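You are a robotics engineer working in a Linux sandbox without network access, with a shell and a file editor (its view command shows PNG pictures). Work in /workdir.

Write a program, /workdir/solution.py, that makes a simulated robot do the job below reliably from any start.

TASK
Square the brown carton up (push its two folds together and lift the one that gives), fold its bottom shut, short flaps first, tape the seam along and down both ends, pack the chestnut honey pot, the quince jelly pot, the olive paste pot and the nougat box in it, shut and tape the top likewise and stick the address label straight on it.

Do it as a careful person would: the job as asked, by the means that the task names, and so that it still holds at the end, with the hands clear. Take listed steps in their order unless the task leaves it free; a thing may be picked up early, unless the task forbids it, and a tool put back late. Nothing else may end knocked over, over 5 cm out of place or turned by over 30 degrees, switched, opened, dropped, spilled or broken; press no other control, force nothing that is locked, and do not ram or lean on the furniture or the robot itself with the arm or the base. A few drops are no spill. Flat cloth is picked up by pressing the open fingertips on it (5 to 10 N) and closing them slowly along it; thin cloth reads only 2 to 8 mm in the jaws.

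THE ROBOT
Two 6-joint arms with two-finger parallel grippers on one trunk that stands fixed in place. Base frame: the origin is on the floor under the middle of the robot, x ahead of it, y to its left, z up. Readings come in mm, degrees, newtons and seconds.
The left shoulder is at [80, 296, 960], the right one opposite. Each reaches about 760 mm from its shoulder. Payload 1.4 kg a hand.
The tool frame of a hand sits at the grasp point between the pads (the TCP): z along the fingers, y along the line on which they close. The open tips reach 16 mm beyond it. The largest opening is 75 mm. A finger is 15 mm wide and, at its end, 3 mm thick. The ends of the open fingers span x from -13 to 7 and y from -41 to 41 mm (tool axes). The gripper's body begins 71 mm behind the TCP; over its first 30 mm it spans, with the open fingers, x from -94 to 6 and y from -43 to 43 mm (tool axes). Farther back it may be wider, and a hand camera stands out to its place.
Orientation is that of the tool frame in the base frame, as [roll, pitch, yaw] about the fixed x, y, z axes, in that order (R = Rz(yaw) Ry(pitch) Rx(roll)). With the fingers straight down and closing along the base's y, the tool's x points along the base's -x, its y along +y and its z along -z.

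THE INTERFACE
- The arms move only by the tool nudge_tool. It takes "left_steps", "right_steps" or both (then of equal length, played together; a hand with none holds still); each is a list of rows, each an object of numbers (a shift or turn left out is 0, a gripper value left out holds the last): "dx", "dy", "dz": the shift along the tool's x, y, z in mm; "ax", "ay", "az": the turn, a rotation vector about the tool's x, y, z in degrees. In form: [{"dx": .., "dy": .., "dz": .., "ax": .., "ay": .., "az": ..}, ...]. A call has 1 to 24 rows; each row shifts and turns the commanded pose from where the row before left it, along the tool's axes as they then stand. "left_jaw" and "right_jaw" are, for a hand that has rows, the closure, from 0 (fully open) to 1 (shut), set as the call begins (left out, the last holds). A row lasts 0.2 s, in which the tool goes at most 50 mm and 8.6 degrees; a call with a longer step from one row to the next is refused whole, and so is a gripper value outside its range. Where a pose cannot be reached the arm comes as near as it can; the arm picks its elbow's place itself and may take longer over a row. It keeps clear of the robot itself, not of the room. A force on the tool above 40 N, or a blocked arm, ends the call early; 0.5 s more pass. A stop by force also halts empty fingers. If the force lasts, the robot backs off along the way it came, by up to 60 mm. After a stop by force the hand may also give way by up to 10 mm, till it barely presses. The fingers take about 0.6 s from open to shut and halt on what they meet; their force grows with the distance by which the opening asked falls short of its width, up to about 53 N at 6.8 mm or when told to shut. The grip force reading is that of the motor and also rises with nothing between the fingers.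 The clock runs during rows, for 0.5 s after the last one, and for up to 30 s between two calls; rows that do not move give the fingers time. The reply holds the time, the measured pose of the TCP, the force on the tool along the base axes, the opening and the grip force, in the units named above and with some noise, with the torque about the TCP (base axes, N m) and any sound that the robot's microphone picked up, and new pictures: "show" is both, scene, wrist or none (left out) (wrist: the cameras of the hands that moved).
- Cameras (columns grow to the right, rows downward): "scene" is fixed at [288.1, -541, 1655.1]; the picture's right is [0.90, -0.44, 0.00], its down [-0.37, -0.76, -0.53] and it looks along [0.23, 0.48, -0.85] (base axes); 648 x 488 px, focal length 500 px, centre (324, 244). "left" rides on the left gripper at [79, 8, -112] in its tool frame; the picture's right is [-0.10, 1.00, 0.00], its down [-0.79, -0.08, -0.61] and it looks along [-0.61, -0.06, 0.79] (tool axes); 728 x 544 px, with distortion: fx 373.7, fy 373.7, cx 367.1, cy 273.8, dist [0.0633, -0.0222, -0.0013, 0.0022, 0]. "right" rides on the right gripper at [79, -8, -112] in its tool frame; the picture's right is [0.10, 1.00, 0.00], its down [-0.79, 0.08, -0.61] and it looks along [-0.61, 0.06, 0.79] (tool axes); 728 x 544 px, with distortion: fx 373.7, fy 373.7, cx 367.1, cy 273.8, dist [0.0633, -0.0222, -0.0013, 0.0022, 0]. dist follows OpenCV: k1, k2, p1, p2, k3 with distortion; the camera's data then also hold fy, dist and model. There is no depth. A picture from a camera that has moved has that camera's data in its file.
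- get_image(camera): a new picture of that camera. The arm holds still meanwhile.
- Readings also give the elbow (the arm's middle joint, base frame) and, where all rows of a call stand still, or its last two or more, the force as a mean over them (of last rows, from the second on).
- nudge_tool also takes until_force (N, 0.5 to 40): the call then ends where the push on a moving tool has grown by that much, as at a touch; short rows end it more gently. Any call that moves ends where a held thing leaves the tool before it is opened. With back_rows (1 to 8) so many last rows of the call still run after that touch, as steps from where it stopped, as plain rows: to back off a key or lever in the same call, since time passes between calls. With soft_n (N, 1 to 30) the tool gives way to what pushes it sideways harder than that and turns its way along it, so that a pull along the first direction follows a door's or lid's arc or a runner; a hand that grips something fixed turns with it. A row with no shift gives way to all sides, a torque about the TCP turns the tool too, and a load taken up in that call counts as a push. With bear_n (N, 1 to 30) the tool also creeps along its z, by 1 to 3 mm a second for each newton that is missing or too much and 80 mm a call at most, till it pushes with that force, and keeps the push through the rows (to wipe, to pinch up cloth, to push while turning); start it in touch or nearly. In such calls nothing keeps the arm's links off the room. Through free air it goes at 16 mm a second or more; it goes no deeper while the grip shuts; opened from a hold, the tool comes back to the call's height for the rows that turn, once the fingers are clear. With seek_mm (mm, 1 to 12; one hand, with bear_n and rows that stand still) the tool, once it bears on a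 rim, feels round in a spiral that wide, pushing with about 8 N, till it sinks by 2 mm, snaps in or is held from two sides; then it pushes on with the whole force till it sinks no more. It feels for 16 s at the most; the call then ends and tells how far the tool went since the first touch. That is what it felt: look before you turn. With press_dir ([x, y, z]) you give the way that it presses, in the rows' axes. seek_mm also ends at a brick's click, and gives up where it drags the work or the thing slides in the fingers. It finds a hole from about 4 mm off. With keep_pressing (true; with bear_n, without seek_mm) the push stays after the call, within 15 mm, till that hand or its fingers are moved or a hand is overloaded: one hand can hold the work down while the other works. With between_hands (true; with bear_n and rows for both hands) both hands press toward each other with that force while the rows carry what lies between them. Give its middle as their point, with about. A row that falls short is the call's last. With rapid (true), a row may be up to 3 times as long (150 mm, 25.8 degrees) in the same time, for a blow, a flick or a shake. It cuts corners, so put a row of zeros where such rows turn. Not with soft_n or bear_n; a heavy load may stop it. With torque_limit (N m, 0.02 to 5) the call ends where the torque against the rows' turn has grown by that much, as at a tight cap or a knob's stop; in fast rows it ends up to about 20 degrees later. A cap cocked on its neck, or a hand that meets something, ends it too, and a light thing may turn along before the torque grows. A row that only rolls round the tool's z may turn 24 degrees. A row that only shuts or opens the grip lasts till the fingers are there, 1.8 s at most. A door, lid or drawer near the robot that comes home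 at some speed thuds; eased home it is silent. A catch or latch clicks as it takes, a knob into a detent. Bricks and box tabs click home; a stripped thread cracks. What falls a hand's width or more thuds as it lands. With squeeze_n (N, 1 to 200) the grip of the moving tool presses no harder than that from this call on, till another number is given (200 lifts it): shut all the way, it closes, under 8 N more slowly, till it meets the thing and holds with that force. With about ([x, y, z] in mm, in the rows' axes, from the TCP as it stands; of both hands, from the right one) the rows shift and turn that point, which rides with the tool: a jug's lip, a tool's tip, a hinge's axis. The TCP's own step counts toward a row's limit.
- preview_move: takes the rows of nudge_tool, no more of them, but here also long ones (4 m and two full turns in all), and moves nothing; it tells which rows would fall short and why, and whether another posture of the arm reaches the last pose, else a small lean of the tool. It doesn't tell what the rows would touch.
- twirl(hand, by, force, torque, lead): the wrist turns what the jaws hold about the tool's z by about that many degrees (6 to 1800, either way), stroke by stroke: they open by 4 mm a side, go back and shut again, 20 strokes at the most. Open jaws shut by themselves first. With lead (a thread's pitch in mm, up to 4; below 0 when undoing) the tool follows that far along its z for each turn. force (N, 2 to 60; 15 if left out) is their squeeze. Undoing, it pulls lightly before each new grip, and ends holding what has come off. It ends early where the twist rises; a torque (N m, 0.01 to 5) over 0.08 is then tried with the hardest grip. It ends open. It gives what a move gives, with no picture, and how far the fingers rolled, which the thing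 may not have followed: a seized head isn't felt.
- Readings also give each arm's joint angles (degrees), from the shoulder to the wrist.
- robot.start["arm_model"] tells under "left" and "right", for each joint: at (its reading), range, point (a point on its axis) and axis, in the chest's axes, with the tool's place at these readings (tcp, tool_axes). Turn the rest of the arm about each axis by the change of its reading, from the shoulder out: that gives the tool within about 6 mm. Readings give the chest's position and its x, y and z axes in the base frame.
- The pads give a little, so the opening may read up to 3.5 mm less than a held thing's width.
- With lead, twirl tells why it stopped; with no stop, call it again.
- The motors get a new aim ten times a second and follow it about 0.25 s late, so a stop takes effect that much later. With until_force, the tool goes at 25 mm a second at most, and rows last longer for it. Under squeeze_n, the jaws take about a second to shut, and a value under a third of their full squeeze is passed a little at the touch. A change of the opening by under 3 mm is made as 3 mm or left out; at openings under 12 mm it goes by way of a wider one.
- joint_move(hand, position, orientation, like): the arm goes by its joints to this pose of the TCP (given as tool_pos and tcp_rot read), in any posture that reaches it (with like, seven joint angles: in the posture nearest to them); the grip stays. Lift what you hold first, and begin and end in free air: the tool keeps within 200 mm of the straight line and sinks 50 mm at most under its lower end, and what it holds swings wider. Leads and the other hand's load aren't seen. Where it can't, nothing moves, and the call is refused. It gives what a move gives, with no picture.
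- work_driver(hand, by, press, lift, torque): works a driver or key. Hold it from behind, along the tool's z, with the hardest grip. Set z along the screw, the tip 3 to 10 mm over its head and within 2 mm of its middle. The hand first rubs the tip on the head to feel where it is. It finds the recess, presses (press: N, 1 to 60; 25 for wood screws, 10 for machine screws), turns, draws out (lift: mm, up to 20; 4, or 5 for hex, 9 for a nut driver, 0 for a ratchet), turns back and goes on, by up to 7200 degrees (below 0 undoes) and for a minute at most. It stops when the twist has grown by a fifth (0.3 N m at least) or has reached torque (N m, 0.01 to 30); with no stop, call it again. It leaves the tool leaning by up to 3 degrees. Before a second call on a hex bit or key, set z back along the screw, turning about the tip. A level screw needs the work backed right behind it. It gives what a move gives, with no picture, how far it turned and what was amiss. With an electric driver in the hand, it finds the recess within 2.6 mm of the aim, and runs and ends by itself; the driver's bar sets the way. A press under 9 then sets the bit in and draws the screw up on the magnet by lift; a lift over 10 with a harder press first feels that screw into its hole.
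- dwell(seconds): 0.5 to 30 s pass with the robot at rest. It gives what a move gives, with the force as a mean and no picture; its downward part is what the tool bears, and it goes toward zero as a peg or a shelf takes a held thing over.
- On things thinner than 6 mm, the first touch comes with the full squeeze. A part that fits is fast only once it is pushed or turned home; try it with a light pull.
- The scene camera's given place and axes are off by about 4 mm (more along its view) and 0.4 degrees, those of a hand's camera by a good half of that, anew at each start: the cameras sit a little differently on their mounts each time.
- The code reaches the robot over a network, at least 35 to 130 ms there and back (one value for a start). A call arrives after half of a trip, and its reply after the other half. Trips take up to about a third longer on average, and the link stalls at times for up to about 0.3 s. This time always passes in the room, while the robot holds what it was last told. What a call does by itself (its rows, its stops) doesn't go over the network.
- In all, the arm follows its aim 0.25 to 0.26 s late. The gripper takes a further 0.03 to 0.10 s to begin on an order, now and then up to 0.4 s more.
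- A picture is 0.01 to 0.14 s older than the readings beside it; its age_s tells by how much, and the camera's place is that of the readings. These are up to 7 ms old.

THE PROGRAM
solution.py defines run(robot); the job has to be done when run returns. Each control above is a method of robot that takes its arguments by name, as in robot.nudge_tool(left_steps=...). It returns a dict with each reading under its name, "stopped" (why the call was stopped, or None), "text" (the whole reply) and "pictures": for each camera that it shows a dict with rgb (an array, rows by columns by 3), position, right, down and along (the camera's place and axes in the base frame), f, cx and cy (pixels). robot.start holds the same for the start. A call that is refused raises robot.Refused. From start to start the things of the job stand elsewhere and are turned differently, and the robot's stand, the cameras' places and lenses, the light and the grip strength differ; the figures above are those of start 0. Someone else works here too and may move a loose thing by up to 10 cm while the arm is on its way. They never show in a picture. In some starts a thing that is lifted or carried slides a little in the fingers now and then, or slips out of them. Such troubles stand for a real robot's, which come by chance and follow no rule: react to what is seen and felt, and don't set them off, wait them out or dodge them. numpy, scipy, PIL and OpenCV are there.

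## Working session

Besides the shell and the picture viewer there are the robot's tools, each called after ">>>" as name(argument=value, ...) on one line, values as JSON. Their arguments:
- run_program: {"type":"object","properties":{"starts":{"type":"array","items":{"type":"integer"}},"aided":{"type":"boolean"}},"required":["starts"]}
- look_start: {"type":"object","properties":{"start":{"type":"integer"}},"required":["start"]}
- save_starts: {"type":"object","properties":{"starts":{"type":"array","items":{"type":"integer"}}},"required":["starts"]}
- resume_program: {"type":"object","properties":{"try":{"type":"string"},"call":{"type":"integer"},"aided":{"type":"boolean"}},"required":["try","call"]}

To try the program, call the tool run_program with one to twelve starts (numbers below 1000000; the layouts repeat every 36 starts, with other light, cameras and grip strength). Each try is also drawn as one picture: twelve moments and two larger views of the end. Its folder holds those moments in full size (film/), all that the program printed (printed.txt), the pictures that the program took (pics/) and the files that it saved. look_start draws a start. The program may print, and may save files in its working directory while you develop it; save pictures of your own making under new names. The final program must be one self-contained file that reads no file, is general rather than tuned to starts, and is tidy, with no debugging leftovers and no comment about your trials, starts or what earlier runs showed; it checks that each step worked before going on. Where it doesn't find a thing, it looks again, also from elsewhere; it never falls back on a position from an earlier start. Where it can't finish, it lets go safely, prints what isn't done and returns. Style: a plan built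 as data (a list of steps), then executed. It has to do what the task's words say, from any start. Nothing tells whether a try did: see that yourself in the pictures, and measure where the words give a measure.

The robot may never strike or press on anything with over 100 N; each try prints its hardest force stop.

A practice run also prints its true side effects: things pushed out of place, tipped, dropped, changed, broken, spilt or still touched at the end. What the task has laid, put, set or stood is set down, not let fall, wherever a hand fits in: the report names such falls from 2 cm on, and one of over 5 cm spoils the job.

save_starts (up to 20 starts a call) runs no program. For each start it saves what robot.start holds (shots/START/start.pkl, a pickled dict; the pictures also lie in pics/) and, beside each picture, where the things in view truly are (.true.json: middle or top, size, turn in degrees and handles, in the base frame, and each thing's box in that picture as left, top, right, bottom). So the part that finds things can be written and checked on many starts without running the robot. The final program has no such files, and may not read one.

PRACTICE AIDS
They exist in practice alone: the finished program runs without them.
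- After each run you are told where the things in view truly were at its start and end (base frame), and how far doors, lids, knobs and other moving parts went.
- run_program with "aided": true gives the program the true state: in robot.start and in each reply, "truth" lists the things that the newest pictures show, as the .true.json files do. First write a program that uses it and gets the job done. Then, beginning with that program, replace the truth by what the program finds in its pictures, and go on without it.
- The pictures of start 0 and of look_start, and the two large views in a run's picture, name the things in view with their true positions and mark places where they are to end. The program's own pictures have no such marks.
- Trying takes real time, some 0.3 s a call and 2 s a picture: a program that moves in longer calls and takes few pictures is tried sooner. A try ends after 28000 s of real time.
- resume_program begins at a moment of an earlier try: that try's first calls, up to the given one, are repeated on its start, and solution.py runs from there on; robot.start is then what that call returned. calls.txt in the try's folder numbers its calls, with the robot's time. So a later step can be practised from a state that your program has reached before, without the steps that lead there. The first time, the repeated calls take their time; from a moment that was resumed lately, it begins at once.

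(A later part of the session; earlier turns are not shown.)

```bash
cd /workdir && ls && wc -l src/*.py dev/*.py && cat src/a_geom.py
```

```text
dev
pics
runs
shots
solution.py
src
start0
v
   226 src/a_geom.py
   207 src/b_vision.py
   251 src/c_rig.py
   105 src/d_carton.py
    60 src/e_job.py
     4 dev/build.py
    29 dev/cam.py
    17 dev/crop.py
    54 dev/dv.py
    75 dev/fit.py
    11 dev/hand.py
    42 dev/kin.py
   107 dev/lib.py
   849 dev/main.py
    14 dev/montage.py
    11 dev/t1.py
    13 dev/t2.py
    14 dev/t3.py
    26 dev/t4.py
     9 dev/t5.py
    19 dev/t6.py
    20 dev/t7.py
    26 dev/t8.py
    41 dev/x1.py
  2230 total
"""Square up, shut, tape, pack and label a carton with two arms. Lengths in mm, angles in degrees."""
import cv2
import numpy as np
from scipy.ndimage import map_coordinates
from scipy.optimize import least_squares
from scipy.spatial.transform import Rotation

LEFT, RIGHT = 'left', 'right'
HANDS = (LEFT, RIGHT)
SIDE = {LEFT: -1.0, RIGHT: 1.0}
X, Y, Z = np.eye(3)
DOWN = np.diag([-1.0, 1.0, -1.0])
TABLE = 720.0


class Trouble(Exception):
    """A step could not be done."""


# ---------------------------------------------------------------- geometry

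def vec(*values):
    return np.array(values, float)


def norm(v):
    return np.linalg.norm(v, axis=-1)


def unit(v):
    return np.asarray(v, float) / norm(v)[..., None]


def sin(angle):
    return np.sin(np.radians(angle))


def cos(angle):
    return np.cos(np.radians(angle))


def atan2(y, x):
    return np.degrees(np.arctan2(y, x))


def wrap(angle, period=360.0):
    return (angle + period / 2) % period - period / 2


def turn(rotvec):
    return Rotation.from_rotvec(np.array(rotvec, float), degrees=True).as_matrix()


def turn_of(matrix):
    return Rotation.from_matrix(matrix).as_rotvec(degrees=True)


def spin(axis, angle):
    """Rotation(s) about the x, y or z axis (0, 1, 2)."""
    i, j = (axis + 1) % 3, (axis + 2) % 3
    matrix = np.zeros(np.shape(angle) + (3, 3))
    matrix[..., axis, axis] = 1
    matrix[..., i, i] = matrix[..., j, j] = cos(angle)
    matrix[..., j, i] = sin(angle)
    matrix[..., i, j] = -sin(angle)
    return matrix


def axes(z, x=None, y=None):
    """The rotation with this z axis, and its x (or y) axis as near as can be to the given one."""
    z = unit(z)
    y = unit(np.cross(z, x)) if y is None else unit(np.cross(z, np.cross(y, z)))
    return np.stack([np.cross(y, z), y, z], -1)


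def pose(position=(0, 0, 0), rotation=np.eye(3)):
    position = np.asarray(position, float)
    matrix = np.zeros(np.broadcast_shapes(position.shape[:-1], rotation.shape[:-2]) + (4, 4))
    matrix[..., :3, :3], matrix[..., :3, 3], matrix[..., 3, 3] = rotation, position, 1
    return matrix


def inverse(frame):
    return np.linalg.inv(frame)


def place(frame, points):
    """Points of a frame in the coordinates that the frame is given in."""
    return np.asarray(points, float) @ frame[:3, :3].T + frame[:3, 3]


def shifted(frame, by):
    return pose(by) @ frame


def turned(frame, rotvec, about):
    return pose(about) @ pose(rotation=turn(rotvec)) @ pose(-np.asarray(about, float)) @ frame


def flat_pose(x, y, yaw, z=TABLE):
    return pose((x, y, z), spin(2, yaw))


def yaw_of(direction):
    return atan2(direction[1], direction[0])


def nudged(frame, change):
    """A frame shifted by change[:3] and turned on the spot by change[3:]."""
    return pose(frame[:3, 3] + change[:3], turn(change[3:]) @ frame[:3, :3])


def change_between(a, b):
    return np.r_[b[:3, 3] - a[:3, 3], turn_of(b[:3, :3] @ a[:3, :3].T)]


def between(a, b, step=12.0, twist=4.0):
    """Poses along the straight way from a (left out) to b."""
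    change = change_between(a, b)
    count = max(1, int(np.ceil(max(norm(change[:3]) / step, norm(change[3:]) / twist) - 1e-6)))
    return [nudged(a, change * k / count) for k in range(1, count + 1)]


CORNERS = np.array([[a, b, c] for a in (-1, 1) for b in (-1, 1) for c in (-1, 1)], float)
EDGES = np.array([(i, j) for i in range(8) for j in range(i) if i ^ j in (1, 2, 4)])


class Box:
    """A block, given by the frame at its middle and its size."""

    def __init__(self, frame, size):
        self.frame, self.half = frame, np.asarray(size, float) / 2

    def moved(self, frame):
        return Box(frame @ self.frame, 2 * self.half)

    def corners(self):
        return place(self.frame, CORNERS * self.half)

    def distance(self, points):
        out = np.abs((points - self.frame[:3, 3]) @ self.frame[:3, :3]) - self.half
        return norm(np.maximum(out, 0)) + np.minimum(out.max(-1), 0)


def block(x, y, z, frame=np.eye(4)):
    """The block that spans these ranges in a frame."""
    spans = np.array([x, y, z], float)
    return Box(frame @ pose(spans.mean(1)), np.abs(spans[:, 1] - spans[:, 0]))


# ---------------------------------------------------------------- the arms

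LIMITS = np.array([[-148, 173], [-88, 118], [2, 175], [-88, 88], [2, 178], [-118, 118]], float)
UPPER_ARM, FOREARM, WRIST_DROP = 264.0, vec(245, 0, 60), 74.0
WRIST_TO_TOOL = vec(44, 0, 166.4)
TIP = vec(-1, 0, 15)
TRUNK = [block((-80, 160), (-432, 432), (818, 873)), block((-90, 0), (-45, 45), (0, 1700))]


def shoulder_axis(hand):
    return vec(60, -300 * SIDE[hand], 960)


def chain(hand, q):
    """Tool frame, and the places along the arm from the shoulder to the wrist's motor."""
    q, side = np.asarray(q, float), SIDE[hand]
    base = spin(2, side * q[..., 0])
    shoulder = shoulder_axis(hand) + base @ (20 * X)
    elbow = shoulder + base @ spin(1, q[..., 1]) @ (UPPER_ARM * Z)
    forearm = base @ spin(1, q[..., 1] + q[..., 2] - 90)
    knee, joint = elbow + forearm @ (FOREARM * Z), elbow + forearm @ FOREARM
    wrist = base @ spin(1, q[..., 1] + q[..., 2] + q[..., 3] - 180)
    middle = joint - wrist @ (WRIST_DROP * Z)
    tool = wrist @ spin(0, side * (90 - q[..., 4])) @ DOWN @ spin(2, side * q[..., 5])
    motor = middle + wrist @ (58 * X)
    return pose(middle + tool @ WRIST_TO_TOOL, tool), (shoulder, elbow, knee, joint, middle, motor)


def forward(hand, q):
    return chain(hand, q)[0]


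def solve(hand, frame):
    """Joint angles for tool frame(s), and the least room in degrees that a joint has left."""
    side, tool = SIDE[hand], frame[..., :3, :3]
    middle = frame[..., :3, 3] - tool @ WRIST_TO_TOOL - shoulder_axis(hand)
    heading = atan2(middle[..., 1], middle[..., 0])
    local = spin(2, -heading) @ tool
    lean = -np.degrees(np.arcsin(np.clip(local[..., 1, 2], -1, 1)))
    pitch = wrap(atan2(local[..., 0, 2], local[..., 2, 2]) - 135) + 135
    rest = DOWN @ spin(0, lean) @ spin(1, 180 - pitch) @ local
    ahead = norm(middle[..., :2]) - 20 - WRIST_DROP * sin(pitch)
    up = middle[..., 2] - WRIST_DROP * cos(pitch)
    span, fore = np.hypot(ahead, up), norm(FOREARM)
    bend = (span ** 2 - UPPER_ARM ** 2 - fore ** 2) / (2 * UPPER_ARM * fore)
    elbow = np.degrees(np.arccos(np.clip(bend, -1, 1)))
    upper = atan2(ahead, up) - atan2(fore * sin(elbow), UPPER_ARM + fore * cos(elbow))
    elbow = elbow + atan2(FOREARM[2], FOREARM[0])
    q = np.stack([side * heading, upper, elbow, pitch - upper - elbow, 90 + side * lean,
                  side * atan2(rest[..., 1, 0], rest[..., 0, 0])], -1)
    room = np.minimum(q - LIMITS[:, 0], LIMITS[:, 1] - q).min(-1)
    return q, np.minimum(room, (0.975 - bend) * 200)


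def finger_balls(width):
    """Balls (x, y, z, radius) in the tool frame that cover the fingers."""
    shape = [(-2, 1, 11, 5), (-4, 2, 0, 7), (-7, 4, -15, 9), (-9, 7, -33, 12), (-27, 5, -33, 9),
             (-10, 12, -55, 14), (-35, 12, -54, 14), (-60, 12, -58, 12), (-81, 12, -63, 11)]
    return np.array([(x, s * (y + width / 2), z, r) for x, y, z, r in shape for s in (-1, 1)])


def body_balls(hand):
    y = -8 * SIDE[hand]
    return np.array([(x, side, -83, 13) for x in (-82, -57, -31, -6) for side in (-32, 0, 32)]
                    + [(-44, 0, z, 30) for z in (-112, -138, -166)] + [(-80, 0, -105, 16), (88, y, -121, 17)]
                    + [(x, y, -126, 8) for x in (0, 18, 36, 54, 70)])


def arm_balls(hand, q, on_tool):
    """Middles (..., n, 3) and radii of balls over the arm's links and over what rides on the tool."""
    tool, (shoulder, elbow, knee, joint, middle, motor) = chain(hand, q)
    links = ([shoulder + (elbow - shoulder) * k for k in (0.5, 0.75, 1)]
             + [knee + (joint - knee) * k for k in (0.15, 0.4, 0.6, 0.8, 1)] + [(joint + middle) / 2, motor])
    riding = on_tool[:, :3] @ np.swapaxes(tool[..., :3, :3], -1, -2) + tool[..., None, :3, 3]
    radii = np.r_[[38, 38, 48, 44, 36, 36, 36, 40, 34, 33], on_tool[:, 3]]
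    return np.concatenate([np.stack(links, -2), riding], -2), radii
```

```bash
cd /workdir && cat src/b_vision.py
```

```text
# ---------------------------------------------------------------- pictures

TABLE_TINT = vec(-0.23, -0.25)


def ramp(values, zero, one):
    return np.clip((values - zero) / (one - zero), 0, 1)


def log_colours(rgb):
    """Per pixel: log(red / green), log(blue / green), log(green)."""
    level = np.log(cv2.GaussianBlur(rgb.astype(np.float32), (0, 0), 0.8) + 4)
    return np.dstack([level[..., 0] - level[..., 1], level[..., 2] - level[..., 1], level[..., 1]])


def colour_cast(rgb):
    """A camera's colour cast and brightness, taken from the green table."""
    colours = log_colours(rgb)
    green = (colours[..., 0] < -0.05) & (colours[..., 1] < -0.1) & (colours[..., 2] > 3.8)
    if green.mean() < 0.01:
        return vec(0, 0, 4.8)
    return np.median(colours[green], 0) - np.r_[TABLE_TINT, 0]


COLOURS = {
    'table': lambda r, b, v: ramp(r, -0.04, -0.14) * ramp(b, 0, -0.1) * ramp(v, -1.3, -0.9),
    'card': lambda r, b, v: (np.minimum(ramp(r, -0.2, 0.17), ramp(b, -0.1, -0.32)) * ramp(r, 0.5, 0.36)
                             * ramp(b, -0.85, -0.62) * ramp(v, -2.0, -1.3)),
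    'red': lambda r, b, v: ramp(r, 0.1, 0.8) * ramp(b, -0.9, -0.55),
    'tape': lambda r, b, v: ramp(b, -0.45, -0.95) * ramp(r, 0.0, 0.25),
    'yellow': lambda r, b, v: np.minimum(ramp(r, -0.2, 0.1), ramp(b, -0.3, -0.55)),
    'white': lambda r, b, v: ramp(np.hypot(r, b), 0.3, 0.1) * ramp(v, -0.1, 0.4),
    'blue': lambda r, b, v: ramp(b - r, 0.15, 0.6),
    'dark': lambda r, b, v: ramp(v, -0.35, -0.8) * ramp(b, -0.25, -0.05) * ramp(b - r, 0.6, 0.4),
}


def camera_frame(picture):
    axes_given = np.array([picture['right'], picture['down'], picture['along']], float).T
    return pose(picture['position'], Rotation.from_matrix(axes_given).as_matrix())


def own_hand_parts(width):
    """Convex parts of the gripper in the tool frame."""
    fingers = [[(x, s * (width / 2 + y), z) for x, y, z in
                [(-13, 0, 14), (7, 0, 14), (-13, 4, 14), (7, 4, 14), (5, 0, -68), (5, 28, -68), (5, 28, -55),
                 (-92, 0, -68), (-92, 28, -68), (-92, 0, -55), (-92, 28, -55)]] for s in (-1, 1)]
    return [np.array(finger, float) for finger in fingers] + [block((-94, 8), (-46, 46), (-112, -61)).corners()]


class View:
    """A picture free of distortion, with the camera's frame and the pixels that tell nothing."""

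    def __init__(self, camera, picture, cast):
        self.camera, self.read = camera, camera_frame(picture)
        self.frame, self.q = self.read, None
        self.focal, self.centre = vec(picture['f'], picture.get('fy', picture['f'])), vec(picture['cx'], picture['cy'])
        self.rgb = np.ascontiguousarray(picture['rgb'])
        self.hidden = np.zeros(self.rgb.shape[:2], np.uint8)
        if 'dist' in picture:
            lens = np.array([[self.focal[0], 0, self.centre[0]], [0, self.focal[1], self.centre[1]], [0, 0, 1]])
            self.rgb = cv2.undistort(self.rgb, lens, np.array(picture['dist'], float))
            inside = cv2.undistort(255 - self.hidden, lens, np.array(picture['dist'], float))
            self.hidden = cv2.dilate((inside < 250).astype(np.uint8), np.ones((5, 5)))
        self.colours = log_colours(self.rgb) - cast.astype(np.float32)
        self.likeness = {}

    def like(self, colour):
        if colour not in self.likeness:
            self.likeness[colour] = COLOURS[colour](*np.moveaxis(self.colours, 2, 0)).astype(np.float32)
        return self.likeness[colour]

    def local(self, points, frame=None):
        frame = self.frame if frame is None else frame
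        return (np.asarray(points, float) - frame[:3, 3]) @ frame[:3, :3]

    def project(self, points, frame=None):
        local = self.local(points, frame)
        return local[..., :2] / np.maximum(local[..., 2:], 8) * self.focal + self.centre

    def ray(self, pixels):
        flat = (np.asarray(pixels, float) - self.centre) / self.focal
        return unit(np.concatenate([flat, np.ones(flat.shape[:-1] + (1,))], -1) @ self.frame[:3, :3].T)

    def on_level(self, pixels, z):
        ray = self.ray(pixels)
        return self.frame[:3, 3] + ray * (z - self.frame[2, 3]) / ray[..., 2:]

    def outline(self, parts, frame=None, grow=0):
        mask = np.zeros_like(self.hidden)
        for part in parts:
            if self.local(part, frame)[:, 2].max() > 8:
                hull = cv2.convexHull(np.clip(self.project(part, frame) * 8, -2e5, 2e5).astype(np.int32))
                cv2.fillConvexPoly(mask, hull, 1, shift=3)
        return cv2.dilate(mask, np.ones((2 * grow + 1,) * 2)) if grow else mask

    def hide_balls(self, middles, radii):
        for pixel, depth, radius in zip(self.project(middles), self.local(middles)[:, 2], radii):
            if depth > radius + 20 and np.abs(pixel).max() < 3000:
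                cv2.circle(self.hidden, tuple(int(p) for p in pixel), int((radius + 5) * self.focal[0] / depth), 1, -1)

    def at(self, image, pixels, outside=0.0, order=1):
        return map_coordinates(image, [pixels[..., 1], pixels[..., 0]], order=order, cval=outside)

    def sees(self, points):
        return (self.at(self.hidden, self.project(points), 1, 0) == 0) & (self.local(points)[..., 2] > 20)

    def sample(self, colour, points):
        """How much of the colour shows at these points; 0 where they can't be seen."""
        return self.at(self.like(colour), self.project(points)) * self.sees(points)


def rim_samples(view, frame, parts, hidden, gap):
    """Points along the outline of convex parts: (corner, corner, share), their pixels and outward normals."""
    corners, pairs, first = view.project(np.vstack(parts), frame), [], 0
    ahead = view.local(np.vstack(parts), frame)[:, 2] > 15
    for part in parts:
        hull = first + cv2.convexHull(corners[first:first + len(part)].astype(np.float32), returnPoints=False).ravel()
        if ahead[hull].all() and len(hull) > 2:
            pairs += list(zip(hull, np.roll(hull, -1)))
        first += len(part)
    pairs = np.array(pairs, int).reshape(-1, 2)
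    counts = np.clip(norm(corners[pairs[:, 1]] - corners[pairs[:, 0]]) / gap + 0.7, 0, 40).astype(int)
    a, b = np.repeat(pairs, counts, 0).T
    share = np.concatenate([(np.arange(n) + 0.5) / n for n in counts if n] or [[]])[:, None]
    points = np.vstack(parts)
    pixels = view.project(points[a] * (1 - share) + points[b] * share, frame)
    along = unit(corners[b] - corners[a])
    normals = np.c_[along[:, 1], -along[:, 0]]
    covered = view.outline(parts, frame)
    free = view.at(hidden, pixels, 1, 0) == 0
    for out in (1.6, 5):
        free &= view.at(covered, pixels + out * normals, 1, 0) == 0
    return a[free], b[free], share[free], pixels[free], normals[free]


def find_steps(view, image, hidden, pixels, normals, reach, width=3):
    """Where the image drops most along each normal: distance in pixels, and size of the drop."""
    steps = np.arange(-reach - width, reach + width + 1)
    lines = pixels[:, None] + steps[None, :, None] * normals[:, None]
    values, blind = view.at(image, lines), view.at(hidden, lines, 1, 0)
    count = 2 * reach + 1
    drop = sum(values[:, width - k:][:, :count] - values[:, width + k:][:, :count] for k in range(1, width + 1)) / width
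    drop[(blind[:, :count] + blind[:, 2 * width:]) > 0] = 0
    best = np.clip((drop * (1 - 0.3 * (steps[width:-width] / reach) ** 2)).argmax(1), 1, count - 2)
    before, peak, after = (drop[np.arange(len(best)), best + k] for k in (-1, 0, 1))
    return best - reach + np.clip(0.5 * (before - after) / np.minimum(before - 2 * peak + after, -1e-6), -1, 1), peak


class Fit:
    """Fits the outlines of a model to pictures.

    shape(values) gives {colour: convex parts}. Each camera may also lie a little off its frame. With
    sway, the cameras' frames depend on further unknowns: sway(view, extra) gives the frame.
    """

    def __init__(self, shape, guess, spread, views, reach=24, screens=(), sway=None, extra_spread=(), gap=12):
        self.shape, self.views, self.gap = shape, views, gap
        self.sway = sway or (lambda view, extra: view.frame)
        self.own, self.shared = len(guess), len(guess) + len(extra_spread)
        slack = [vec(1, 1, 1, .2, .2, .2) if sway else vec(2.5, 2.5, 2.5, .5, .5, .5) for _ in views]
        self.prior = np.r_[guess, np.zeros(len(extra_spread) + 6 * len(views))]
        self.spread = np.concatenate([spread, extra_spread] + slack)
        self.all = self.prior.copy()
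        self.hidden = [view.hidden | view.outline(screens, grow=2) for view in views]
        for radius in [r for r in (48, 36, 24, 24, 16, 16, 10, 10, 6, 4, 4) if r <= reach]:
            self.improve(radius)
        self.values, self.extra = self.all[:self.own], self.all[self.own:self.shared]

    def frame(self, index, values=None):
        values = self.all if values is None else values
        return nudged(self.sway(self.views[index], values[self.own:self.shared]), values[self.shared + 6 * index:][:6])

    def improve(self, radius):
        tiny, unit_steps = 1e-3, np.eye(len(self.all))
        shapes = [self.shape(self.all[:self.own] + tiny * step[:self.own]) for step in unit_steps[:self.own]]
        shape, slopes, misses, looked = self.shape(self.all[:self.own]), [], [], 0
        for index, view in enumerate(self.views):
            frame = self.frame(index)
            others = [*range(self.own, self.shared), *range(self.shared + 6 * index, self.shared + 6 * index + 6)]
            frames = [self.frame(index, self.all + tiny * unit_steps[k]) for k in others]
            for colour, parts in shape.items():
                a, b, share, pixels, normals = rim_samples(view, frame, parts, self.hidden[index], self.gap)
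                miss, drop = find_steps(view, view.like(colour), self.hidden[index], pixels, normals, radius)
                good, looked = drop > 0.3, looked + len(a)

                def across(model, camera):
                    points = np.vstack(model[colour])
                    moved = view.project(points[a] * (1 - share) + points[b] * share, camera) - pixels
                    return (moved * normals).sum(1)[good] / tiny
                slope = np.zeros((good.sum(), len(self.all)))
                slope[:, :self.own] = np.transpose([across(model, frame) for model in shapes])
                slope[:, others] = np.transpose([across(shape, camera) for camera in frames])
                slopes.append(slope)
                misses.append(miss[good])
        slope, miss, scale = np.vstack(slopes), np.concatenate(misses), max(radius / 4, 0.9)
        change, stiffness = np.zeros(len(self.all)), self.spread ** -2.0
        for soften in (3, 1.5, 1, 1):
            weight = 1 / (1 + ((miss - slope @ change) / (scale * soften)) ** 2) / (2 * scale) ** 2
            system = slope.T @ (slope * weight[:, None]) + np.diag(stiffness)
            change = np.linalg.solve(system, slope.T @ (weight * miss) + stiffness * (self.prior - self.all))
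        self.all = self.all + change
        self.matched = int((np.abs(miss - slope @ change) < 2).sum())
        self.quality = self.matched / max(looked, 1)
        self.doubt = np.sqrt(np.diag(np.linalg.inv(system)))[:self.own]
```

```bash
cd /workdir && cat src/c_rig.py
```

```text
# ---------------------------------------------------------------- the robot

class Arm:
    """What is known of one arm. True joint angles are the readings plus offset."""

    def __init__(self, hand, start):
        self.hand, self.offset, self.load = hand, np.zeros(6), np.zeros((0, 4))
        self.note(start)
        self.aim = self.read
        self.mount = inverse(self.read) @ camera_frame(start['pictures'][hand])

    def note(self, reply):
        rotation = Rotation.from_euler('xyz', reply[self.hand + '_tcp_rot'], degrees=True).as_matrix()
        self.read = pose(reply[self.hand + '_tool_pos'], rotation)
        self.width, self.force = reply[self.hand + '_width'], np.array(reply[self.hand + '_wrist_force'])

    @property
    def q(self):
        return solve(self.hand, self.read)[0] + self.offset

    @property
    def q_goal(self):
        return solve(self.hand, self.aim)[0] + self.offset

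    @property
    def tool(self):
        return forward(self.hand, self.q)

    @property
    def goal(self):
        return forward(self.hand, self.q_goal)

    @property
    def lag(self):
        return self.goal[:3, 3] - self.tool[:3, 3]

    def balls(self, q=None, width=None, fingers=True):
        riding = [body_balls(self.hand), self.load] + [finger_balls(self.width if width is None else width)] * fingers
        return arm_balls(self.hand, self.q if q is None else q, np.vstack(riding))

    def reach(self, frames):
        """True joint angles for tool frames, and the room that the joints have left."""
        q, room = solve(self.hand, frames)
        return q, np.minimum(room, np.minimum(q - self.offset - LIMITS[:, 0], LIMITS[:, 1] - q + self.offset).min(-1))


def row_between(a, b):
    step = inverse(a) @ b
    numbers = np.r_[step[:3, 3], turn_of(step[:3, :3])]
    return {key: round(float(n), 4) for key, n in zip(('dx', 'dy', 'dz', 'ax', 'ay', 'az'), numbers)}


class Rig:
    """Moves the arms, takes pictures and keeps the blocks that stand for the things around."""

    def __init__(self, robot):
        self.robot, self.random = robot, np.random.default_rng(0)
        self.arms = {hand: Arm(hand, robot.start) for hand in HANDS}
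        self.casts = {name: colour_cast(picture['rgb']) for name, picture in robot.start['pictures'].items()}
        self.scene_error = np.zeros(6)
        self.things = {}

    def __getitem__(self, hand):
        return self.arms[hand]

    # ---- seeing

    def picture(self, camera):
        view = View(camera, self.robot.get_image(camera=camera)['pictures'][camera], self.casts[camera])
        if camera in HANDS:
            arm = self[camera]
            view.q = solve(camera, view.read @ inverse(arm.mount))[0]
            view.hidden |= view.outline(own_hand_parts(arm.width), arm.mount, grow=8)
        view.frame = self.camera_pose(view)
        for hand in HANDS:
            if hand != camera:
                view.hide_balls(*self[hand].balls())
        view.hidden |= view.outline([box.corners() for box in TRUNK[:1]], grow=2) * (view.frame[0, 3] < 400)
        return view

    def camera_pose(self, view, extra=np.zeros(18)):
        """A camera's true frame; extra is added to both arms' offsets and to the scene camera's error."""
        if view.q is None:
            return nudged(view.read, self.scene_error + extra[12:])
        arm = self[view.camera]
        return forward(arm.hand, view.q + arm.offset + extra[6 * HANDS.index(arm.hand):][:6]) @ arm.mount

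    # ---- keeping clear

    def clearance(self, hand, q, skip=(), width=None, fingers=True, other=None):
        """Least distance from an arm at q (..., 6) to the things, the table, the trunk and the other arm."""
        middles, radii = self[hand].balls(q, width, fingers)
        gap = np.full(middles.shape[:-1], np.inf) if 'table' in skip else middles[..., 2] - TABLE
        for name, boxes in [('trunk', TRUNK), *self.things.items()]:
            if name not in skip:
                for box in boxes:
                    gap = np.minimum(gap, box.distance(middles))
        if 'other' not in skip:
            theirs, their_radii = self[LEFT if hand == RIGHT else RIGHT].balls(other)
            square = ((middles ** 2).sum(-1)[..., None] + (theirs ** 2).sum(-1)[..., None, :]
                      - 2 * middles @ np.swapaxes(theirs, -1, -2))
            gap = np.minimum(gap, (np.sqrt(np.maximum(square, 0)) - their_radii).min(-1) - 8)
        own = norm(middles[..., 10:, None, :] - middles[..., None, :3, :]) - radii[:3]
        base = norm(middles[..., 10:, :] - shoulder_axis(hand) + 20 * Z) - 70
        gap[..., 10:] = np.minimum(gap[..., 10:], np.minimum(own.min(-1), base))
        return (gap - radii).min(-1)

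    def joint_line(self, hand, a, b, step, twist):
        """Joint angles along the line from a (left out) to b, so close that each is one row's way."""
        frames = forward(hand, np.linspace(a, b, 9))
        shift = norm(np.diff(frames[:, :3, 3], axis=0)).max()
        angle = norm(turn_of(np.swapaxes(frames[:-1, :3, :3], 1, 2) @ frames[1:, :3, :3])).max()
        return np.linspace(a, b, max(1, int(np.ceil(8 * max(shift / step, angle / twist)))) + 1)[1:]

    def route(self, hand, goal, margin=22.0, skip=(), tries=250):
        """Joint angles of waypoints on a clear way to the goal; None if no way is found."""
        arm = self[hand]
        ends = np.array([arm.q_goal, goal])
        tight = np.minimum(self.clearance(hand, ends, skip) - 2, margin)

        def clear(a, b):
            line = self.joint_line(hand, a, b, 15, 5)
            away = np.abs(line[:, None] - ends).max(-1)
            need = np.minimum(margin, (tight + np.maximum(away - 2, 0) * 0.8).min(-1))
            return (self.clearance(hand, line, skip) >= need).all()

        def shortcut(points):
            kept = [0]
            while kept[-1] < len(points) - 1:
                kept.append(next(k for k in range(len(points) - 1, kept[-1], -1)
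                                 if k == kept[-1] + 1 or clear(points[kept[-1]], points[k])))
            return [points[k] for k in kept[1:]]
        if clear(*ends):
            return [goal]
        trees = [[[end]] for end in ends]
        for attempt in range(tries):
            side = attempt % 2
            branch = trees[side][self.random.integers(len(trees[side])) if attempt > 7 else 0]
            tool = forward(hand, branch[-1])
            back = self.random.uniform(20, 130) * unit(Z * self.random.uniform(0, 2) - tool[:3, 2]
                                                       + self.random.normal(0, 0.6, 3) * (attempt > 1))
            point, room = arm.reach(shifted(tool, back))
            if room < 2 or attempt % 6 > 3:
                point = branch[-1] + self.random.uniform(0, 0.5) * (HOME - branch[-1]) + self.random.normal(0, 9, 6)
                point = np.clip(point, LIMITS[:, 0] + 8, LIMITS[:, 1] - 8)
            if clear(branch[-1], point):
                trees[side].append(branch + [point])
                for far in sorted(trees[1 - side], key=lambda b: norm(b[-1] - point))[:3]:
                    if clear(point, far[-1]):
                        halves = (trees[0][-1], far) if side == 0 else (far, trees[1][-1])
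                        return shortcut(halves[0] + halves[1][::-1])
        return None

    # ---- moving

    def play(self, rows, jaws=None, hold=0, **options):
        """Runs the arms through true joint angles, a row each. Returns why they stopped, or None."""
        count = max(len(line) for line in rows.values()) + hold
        aims = {}
        for hand, line in rows.items():
            frames = [self[hand].aim] + [forward(hand, q - self[hand].offset) for q in line]
            aims[hand] = frames + frames[-1:] * (count + 1 - len(frames))
        for first in range(0, count, 24):
            arguments = dict(options)
            for hand, frames in aims.items():
                part = frames[first:first + 25]
                arguments[hand + '_steps'] = [row_between(a, b) for a, b in zip(part, part[1:])]
                if jaws and hand in jaws:
                    arguments[hand + '_jaw'] = float(np.clip(1 - jaws[hand] / 75, 0, 1))
            reply = self.robot.nudge_tool(**arguments)
            for arm in self.arms.values():
                arm.note(reply)
            self.reply = reply
            for hand, frames in aims.items():
                self[hand].aim = self[hand].read if reply['stopped'] else frames[min(first + 24, count)]
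            if reply['stopped']:
                return reply['stopped']
        return None

    def move(self, ways, step=20.0, twist=6.0, **options):
        """Moves hands in straight lines through tool frames, side by side; each hand has as many."""
        ways = {hand: [self[hand].goal] + list(np.reshape(way, (-1, 4, 4))) for hand, way in ways.items()}
        frames = {hand: [] for hand in ways}
        for k in range(1, len(next(iter(ways.values())))):
            count = max(len(between(way[k - 1], way[k], step, twist)) for way in ways.values())
            for hand, way in ways.items():
                change = change_between(way[k - 1], way[k])
                frames[hand] += [nudged(way[k - 1], change * n / count) for n in range(1, count + 1)]
        rows = {}
        for hand in ways:
            rows[hand], room = self[hand].reach(np.array(frames[hand]))
            if room.min() < 0:
                raise Trouble(f'the {hand} hand does not reach {frames[hand][room.argmin()][:3, 3].round()}')
        return self.play(rows, **options)

    def shift(self, hand, by, **options):
        return self.move({hand: shifted(self[hand].goal, by)}, **options)

    def grip(self, hand, width, hold=3, **options):
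        return self.play({hand: []}, jaws={hand: width}, hold=hold, **options)

    def travel(self, hand, target, step=36.0, twist=8.0, margin=22.0, skip=(), **options):
        """Takes a hand to a tool frame or to joint angles, around what is in the way."""
        arm = self[hand]
        goal, room = (target, 0) if np.ndim(target) == 1 else arm.reach(target)
        if room < 0:
            raise Trouble(f'the {hand} hand does not reach {target[:3, 3].round()}')
        for _ in range(3):
            points = self.route(hand, goal, margin, skip) or self.route(hand, goal, margin / 3, skip, 500)
            if points is None:
                raise Trouble(f'no clear way for the {hand} hand')
            points = [arm.q_goal] + points
            line = np.vstack([self.joint_line(hand, a, b, step, twist) for a, b in zip(points, points[1:])])
            if not self.play({hand: line}, **options):
                return
        raise Trouble(f'the {hand} hand is held up on its way')

    def settle(self, targets, within=1.5):
        """Takes out what is left between where the hands are and where they should be."""
        for _ in range(2):
            errors = {hand: change_between(self[hand].tool, target) for hand, target in targets.items()}
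            if all(norm(e[:3]) < within and norm(e[3:]) < within / 2 for e in errors.values()):
                break
            limit = vec(8, 8, 8, 2.5, 2.5, 2.5)
            self.move({hand: nudged(self[hand].goal, np.clip(0.8 * e, -limit, limit)) for hand, e in errors.items()})

    def look(self, hand, target, direction=-Z, distance=350.0, roll=None, pixel=(367, 150), margin=30.0, firm=1.0):
        """A picture of the target from a clear place, as near as can be to the given line of sight."""
        arm, count = self[hand], 2500
        sight = unit(unit(direction) + self.random.normal(0, 1, (count, 3)) * self.random.uniform(0, 0.5, (count, 1)))
        far = distance * self.random.uniform(0.8, 1.3, count)
        own_sight = arm.mount[:3, :3] @ vec((pixel[0] - 367) / 374, (pixel[1] - 274) / 374, 1)
        rotation = axes(sight, self.random.normal(0, 1, (count, 3))) @ axes(own_sight, X).T
        q, room = arm.reach(pose(target - sight * far[:, None] - rotation @ arm.mount[:3, 3], rotation))
        cost = firm * np.degrees(np.arccos(np.clip(sight @ unit(direction), -1, 1))) + 40 * np.abs(np.log(far / distance))
        cost += 0.04 * np.abs(q - arm.q).sum(1) if roll is None else 0.3 * np.abs(q[:, 5] - roll)
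        order = [k for k in np.argsort(cost) if room[k] > 6 and 25 < q[k, 4] < 155][:150]
        free = [k for k, gap in zip(order, self.clearance(hand, q[order])) if gap > margin] if order else []
        for k in free[:4]:
            if self.route(hand, q[k], tries=60) is not None:
                self.travel(hand, q[k], hold=2)
                return self.picture(hand)
        return None

    def park(self, hand, **options):
        self.travel(hand, HOME, **options)


HOME = vec(-25, -15, 110, 72, 90, 0)
```

```bash
cd /workdir && cat src/d_carton.py src/e_job.py dev/dv.py solution.py dev/build.py
```

```text
# ---------------------------------------------------------------- the carton

LENGTH, WIDTH, CARD, FLAP = 220.0, 160.0, 3.5, 81.0
HINGE = (50.5, 47.0, 50.5, 47.0)
FRONT, LEFT_END, BACK, RIGHT_END = range(4)
BOTTOM, TOP = 0, 1
FLAT = 2.0


class Carton:
    """Own axes: x to its left end, y from front wall to back wall, z to its top, from the tube's middle.

    opened is the angle between front wall and left end; flaps[BOTTOM or TOP][wall] is 90 when shut.
    """

    def __init__(self, frame, opened=FLAT, flaps=None):
        self.frame, self.opened = frame, opened
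        self.flaps = np.zeros((2, 4)) if flaps is None else np.array(flaps, float)

    @staticmethod
    def lying(x, y, yaw, opened=FLAT, flaps=None):
        """On its front wall, whose middle is at x, y; yaw is the way that its top points."""
        front = flat_pose(x, y, yaw, TABLE + CARD) @ pose(rotation=axes(X, Y))
        return Carton(front @ pose(vec(-cos(opened), sin(opened), 0) * WIDTH / 2), opened, flaps)

    def folds(self):
        side = vec(-cos(self.opened), sin(self.opened), 0) * WIDTH
        front = np.array([-X, X]) * LENGTH / 2
        return np.vstack([front, front[::-1] + side]) - side / 2

    def boxes(self):
        """Four walls, four bottom flaps, four top flaps."""
        folds, walls, flaps = self.folds(), [], ([], [])
        for k in range(4):
            a, b = folds[k], folds[(k + 1) % 4]
            along = unit(b - a)
            out = np.cross(along, Z)
            middle = (a + b) / 2 + out * CARD / 2
            walls.append(Box(self.frame @ pose(middle, axes(Z, along)), (norm(b - a), CARD, 2 * HINGE[k])))
            for end, up in ((BOTTOM, -Z), (TOP, Z)):
                reach = up * cos(self.flaps[end, k]) - out * sin(self.flaps[end, k])
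                frame = pose(middle + up * HINGE[k] + reach * FLAP / 2, axes(reach, along))
                flaps[end].append(Box(self.frame @ frame, (norm(b - a) - 6, CARD, FLAP)))
        return walls + flaps[BOTTOM] + flaps[TOP]

    def parts(self):
        return [box.corners() for box in self.boxes()]

    def spot(self):
        """x, y of the front wall's middle and the yaw, when it lies on that wall."""
        return np.r_[place(self.frame, self.folds()[:2].mean(0))[:2], yaw_of(self.frame[:3, 2])]


def table_map(views, colour, z, cell=6.0):
    """A plan of the table: above 0 where the colour shows at height z, below 0 where bare table does."""
    xs, ys = np.arange(100, 900, cell), np.arange(-800, 550, cell)
    grid = np.stack([*np.meshgrid(xs, ys, indexing='ij'), np.full((len(xs), len(ys)), z)], -1)
    score = sum(view.sample(colour, grid) - view.sample('table', grid) for view in views)
    return grid, (score / np.maximum(sum(view.sees(grid).astype(int) for view in views), 1)).astype(np.float32)


def best_rectangle(grid, score, size, rim, yaws):
    """x, y, yaw and score of the rectangle that is fullest inside and emptiest around."""
    cell = grid[1, 0, 0] - grid[0, 0, 0]
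    steps = np.arange(-(count := int((norm(size) / 2 + rim) / cell) + 1), count + 1) * cell
    offsets, best = np.stack(np.meshgrid(steps, steps, indexing='ij'), -1), (0, 0, 0, -np.inf)
    for yaw in yaws:
        out = (np.abs(offsets @ spin(2, yaw)[:2, :2]) - np.asarray(size) / 2).max(-1)
        inside, around = out < 0, (out > 0) & (out < rim)
        fits = cv2.filter2D(score, -1, (inside / inside.sum() - 0.6 * around / around.sum()).astype(np.float32),
                            borderType=cv2.BORDER_CONSTANT)
        where = np.unravel_index(fits.argmax(), fits.shape)
        if fits[where] > best[3]:
            best = (*grid[where][:2], yaw, fits[where])
    return best


def flat_shape(values):
    return {'card': Carton.lying(*values).parts()}


def spot_flat_carton(views):
    """A first guess at where the flat carton lies; None if it does not show."""
    x, y, yaw, score = best_rectangle(*table_map(views, 'card', TABLE + 9), (262, 380), 30, range(-90, 90, 3))
    return vec(x - 80 * sin(yaw), y + 80 * cos(yaw), yaw) if score > 0.5 else None


def right_way_round(spot, views):
    """The flat carton's outline is the same both ways round; the slots between its flaps are not."""
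    frame, darkness = flat_pose(*spot, TABLE + 11), []
    for slot in (-50, -110):
        points = place(frame, [[[s * x, slot + y, 0] for s in (-1, 1) for x in range(62, 124, 6)]
                               for y in range(-16, 17, 2)])
        depth = 0.0
        for view in views:
            seen = view.sees(points).all(0)
            if seen.sum() > 3:
                level = view.at(view.colours[..., 2], view.project(points))[:, seen].mean(1)
                depth += (np.median(level) - level.min()) * seen.sum()
        darkness.append(depth)
    if darkness[0] >= darkness[1]:
        return spot
    return np.r_[place(frame, [0, -160, 0])[:2], wrap(spot[2] + 180)]


# ---------------------------------------------------------------- the job

class Job:
    def __init__(self, robot):
        self.rig = Rig(robot)
        self.carton = None

    def keep(self, carton):
        self.carton = carton
        self.rig.things['carton'] = carton.boxes()

    def survey(self):
        """Finds the flat carton and, from pictures of it, how far the joints are off their readings."""
        rig = self.rig
        rig.things['unknown'] = [block((170, 1000), (-800, 600), (TABLE, TABLE + 110)),
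                                 block((640, 1000), (-600, 200), (TABLE, 1050))]
        for hand in HANDS:
            self.synchronise(hand)
        views = [rig.picture(hand) for hand in HANDS]
        for hand in HANDS:
            rig.park(hand)
        views.append(rig.picture('scene'))
        spot = spot_flat_carton(views)
        for y in (-150, -350, 50):
            if spot is None:
                views += filter(None, [rig.look(RIGHT if y < 0 else LEFT, vec(430, y, TABLE), X * 0.3 - Z, 420)])
                spot = spot_flat_carton(views)
        if spot is None:
            raise Trouble('the flat carton is not to be seen')
        middle = Carton.lying(*spot).frame[:3, 3]
        for hand in HANDS:
            outward = unit((middle - shoulder_axis(hand)) * vec(1, 1, 0))
            for lean, roll in ((0.3, 0), (0.2, 80), (0.9, 25), (0.3, -80)):
                views += filter(None, [rig.look(hand, middle, outward * lean - Z, 370, roll, (367, 165))])
            rig.park(hand)
        spread = np.r_[np.tile([1, 1, 1, 2, 2, 2], 2), 3, 3, 3, .4, .4, .4]
        for _ in range(2):
            fit = Fit(flat_shape, spot, (30, 30, 6), views, 48, sway=rig.camera_pose, extra_spread=spread)
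            for view in views:
                view.frame = rig.camera_pose(view, fit.extra)
            spot = right_way_round(fit.values, views)
            if norm(spot - fit.values) < 1:
                break
        if fit.quality < 0.5:
            raise Trouble('what was taken for the flat carton does not have its shape')
        rig[LEFT].offset, rig[RIGHT].offset, rig.scene_error = fit.extra.reshape(3, 6)
        self.keep(Carton.lying(*spot))
        self.views, self.fit = views, fit

    def synchronise(self, hand):
        """Makes the commanded pose known by asking for the pose where the hand is."""
        arm = self.rig[hand]
        angles = Rotation.from_matrix(arm.aim[:3, :3]).as_euler('xyz', degrees=True)
        try:
            arm.note(self.rig.robot.joint_move(hand=hand, position=arm.aim[:3, 3].tolist(), orientation=angles.tolist(),
                                               like=np.insert(solve(hand, arm.aim)[0], 2, 0).tolist()))
        except self.rig.robot.Refused:
            pass
"""development harness: checkpoints, logging"""
import sys, pickle, os, time, traceback, gzip
sys.path.insert(0,'/workdir/dev')
from main import *
import main
np.set_printoptions(precision=1,suppress=True,linewidth=220)
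class Proxy:
    def __init__(s,r,n=0): s._r=r; s.n=n; s.start=r.start; s.Refused=r.Refused; s.truth={}; s.t=0; s.fresh={}
    def __getattr__(s,k):
        f=getattr(s._r,k)
        def g(**kw):
            r=f(**kw); s.n+=1; s.t=r.get('t',s.t)
            if r.get('truth'): s.fresh={t['name']:t for t in r['truth']}; s.truth.update(s.fresh)
            if r.get('stopped'): print(f'  STOP#{s.n}',r['stopped'][:110])
            for l in r.get('text','').split('\n'):
                if not l.startswith(('left_','right_','t:','chest','left joints','right joints','stopped','taken','force stops','stops so')) and l.strip() and 'stops so far' not in l: print(f'  #{s.n}',l[:150])
            return r
        return g
def state(job,tag='',cams=('scene',),gun=False,names=()):
    rb=job.rig.robot; T={}; vs=[]
    for c in cams: vs.append(job.rig.picture(c)); T.update(rb.fresh)
    o=f'{tag} #{rb.n} |'
    for n,t in sorted(T.items(),key=lambda k:(k[0].split()[-2:],k[0])):
        if n=='brown carton': o+=f" C{[int(v) for v in t['centre']]} y{t['yaw']:.0f} t{t['tilt']}"
        elif 'flap' in n or 'wall' in n:
            if n.endswith(('right wall','back wall')) and 'brown carton left wall' in T: continue
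            o+=' '+''.join(w[0] for w in n.split()[2:]).replace('bf','B').replace('tf','T')+f"{t['now']:.0f}"
        elif ('gun' in n and gun) or ('tape' in n and 'gun' not in n) or any(k in n for k in names): o+=f" {n[:10]}{t.get('centre')} y{t.get('yaw')} t{t.get('tilt')}"
    print(o); return vs
def rep(job,h,tag=''):
    a=job.rig[h]; e=change_between(a.tool,a.goal)
    print(f'{tag} {h[0]} p{a.tool[:3,3]} lag{e[:3]} {e[3:]} F{a.force} w{a.width} q{a.q.round().astype(int)}')
def save(job,name):
    rb=job.rig.robot; job.rig.robot=None; keep={k:job.__dict__.pop(k) for k in ('views','fit') if k in job.__dict__}
    pickle.dump((job,rb.n,rb.truth),open(f'ck_{name}.pkl','wb')); job.rig.robot=rb; job.__dict__.update(keep); print(f'== {name} call {rb.n} t{rb.t}')
def restore(robot,run,name):
    job,n,truth=pickle.load(open(f'/workdir/runs/{run}/ck_{name}.pkl','rb')); job.rig.robot=Proxy(robot,n); job.rig.robot.truth=truth; return job
def begin(robot):
    rb=Proxy(robot); rb.truth={t['name']:t for t in robot.start.get('truth',[])}; return Job(rb)
def dump(obj,name):
    for v in obj.get('views',[]): v.likeness={}; v.colours=v.colours.astype(np.float16)
    pickle.dump(obj,open(name,'wb'))
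    for v in obj.get('views',[]): v.colours=v.colours.astype(np.float32)
def undump(name):
    obj=pickle.load(open(name,'rb'))
    for v in obj.get('views',[]): v.colours=v.colours.astype(np.float32)
    return obj
def draw(view,parts=(),frame=None,col=(255,0,255),im=None,wire=False):
    if im is None:
        im=view.rgb[:,:,::-1].copy(); cv2.drawContours(im,cv2.findContours(view.hidden,1,1)[0],-1,(255,255,0),1)
    if wire:
        for p in parts: cv2.polylines(im,[cv2.convexHull(np.clip(view.project(p,frame)*8,-2e5,2e5).astype(np.int32))],True,col,1,shift=3)
    elif len(parts): cv2.drawContours(im,cv2.findContours(view.outline(parts,frame),1,1)[0],-1,col,1)
    return im
import sys; sys.path.insert(0,'/workdir/dev')
from dv import *
def run(robot):
    job=begin(robot); t=time.process_time()
    job.survey(); f=job.fit
    print(job.carton.spot(),f.quality,f.doubt,f.extra,len(job.views),time.process_time()-t)
    dump(dict(views=job.views,truth=job.rig.robot.truth,spot=job.carton.spot()),'survey.pkl'); save(job,'survey')
import glob
def build(out='/workdir/dev/main.py'):
    open(out,'w').write(''.join(open(f).read() for f in sorted(glob.glob('/workdir/src/[a-z]_*.py'))))
if __name__=='__main__': build()
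```

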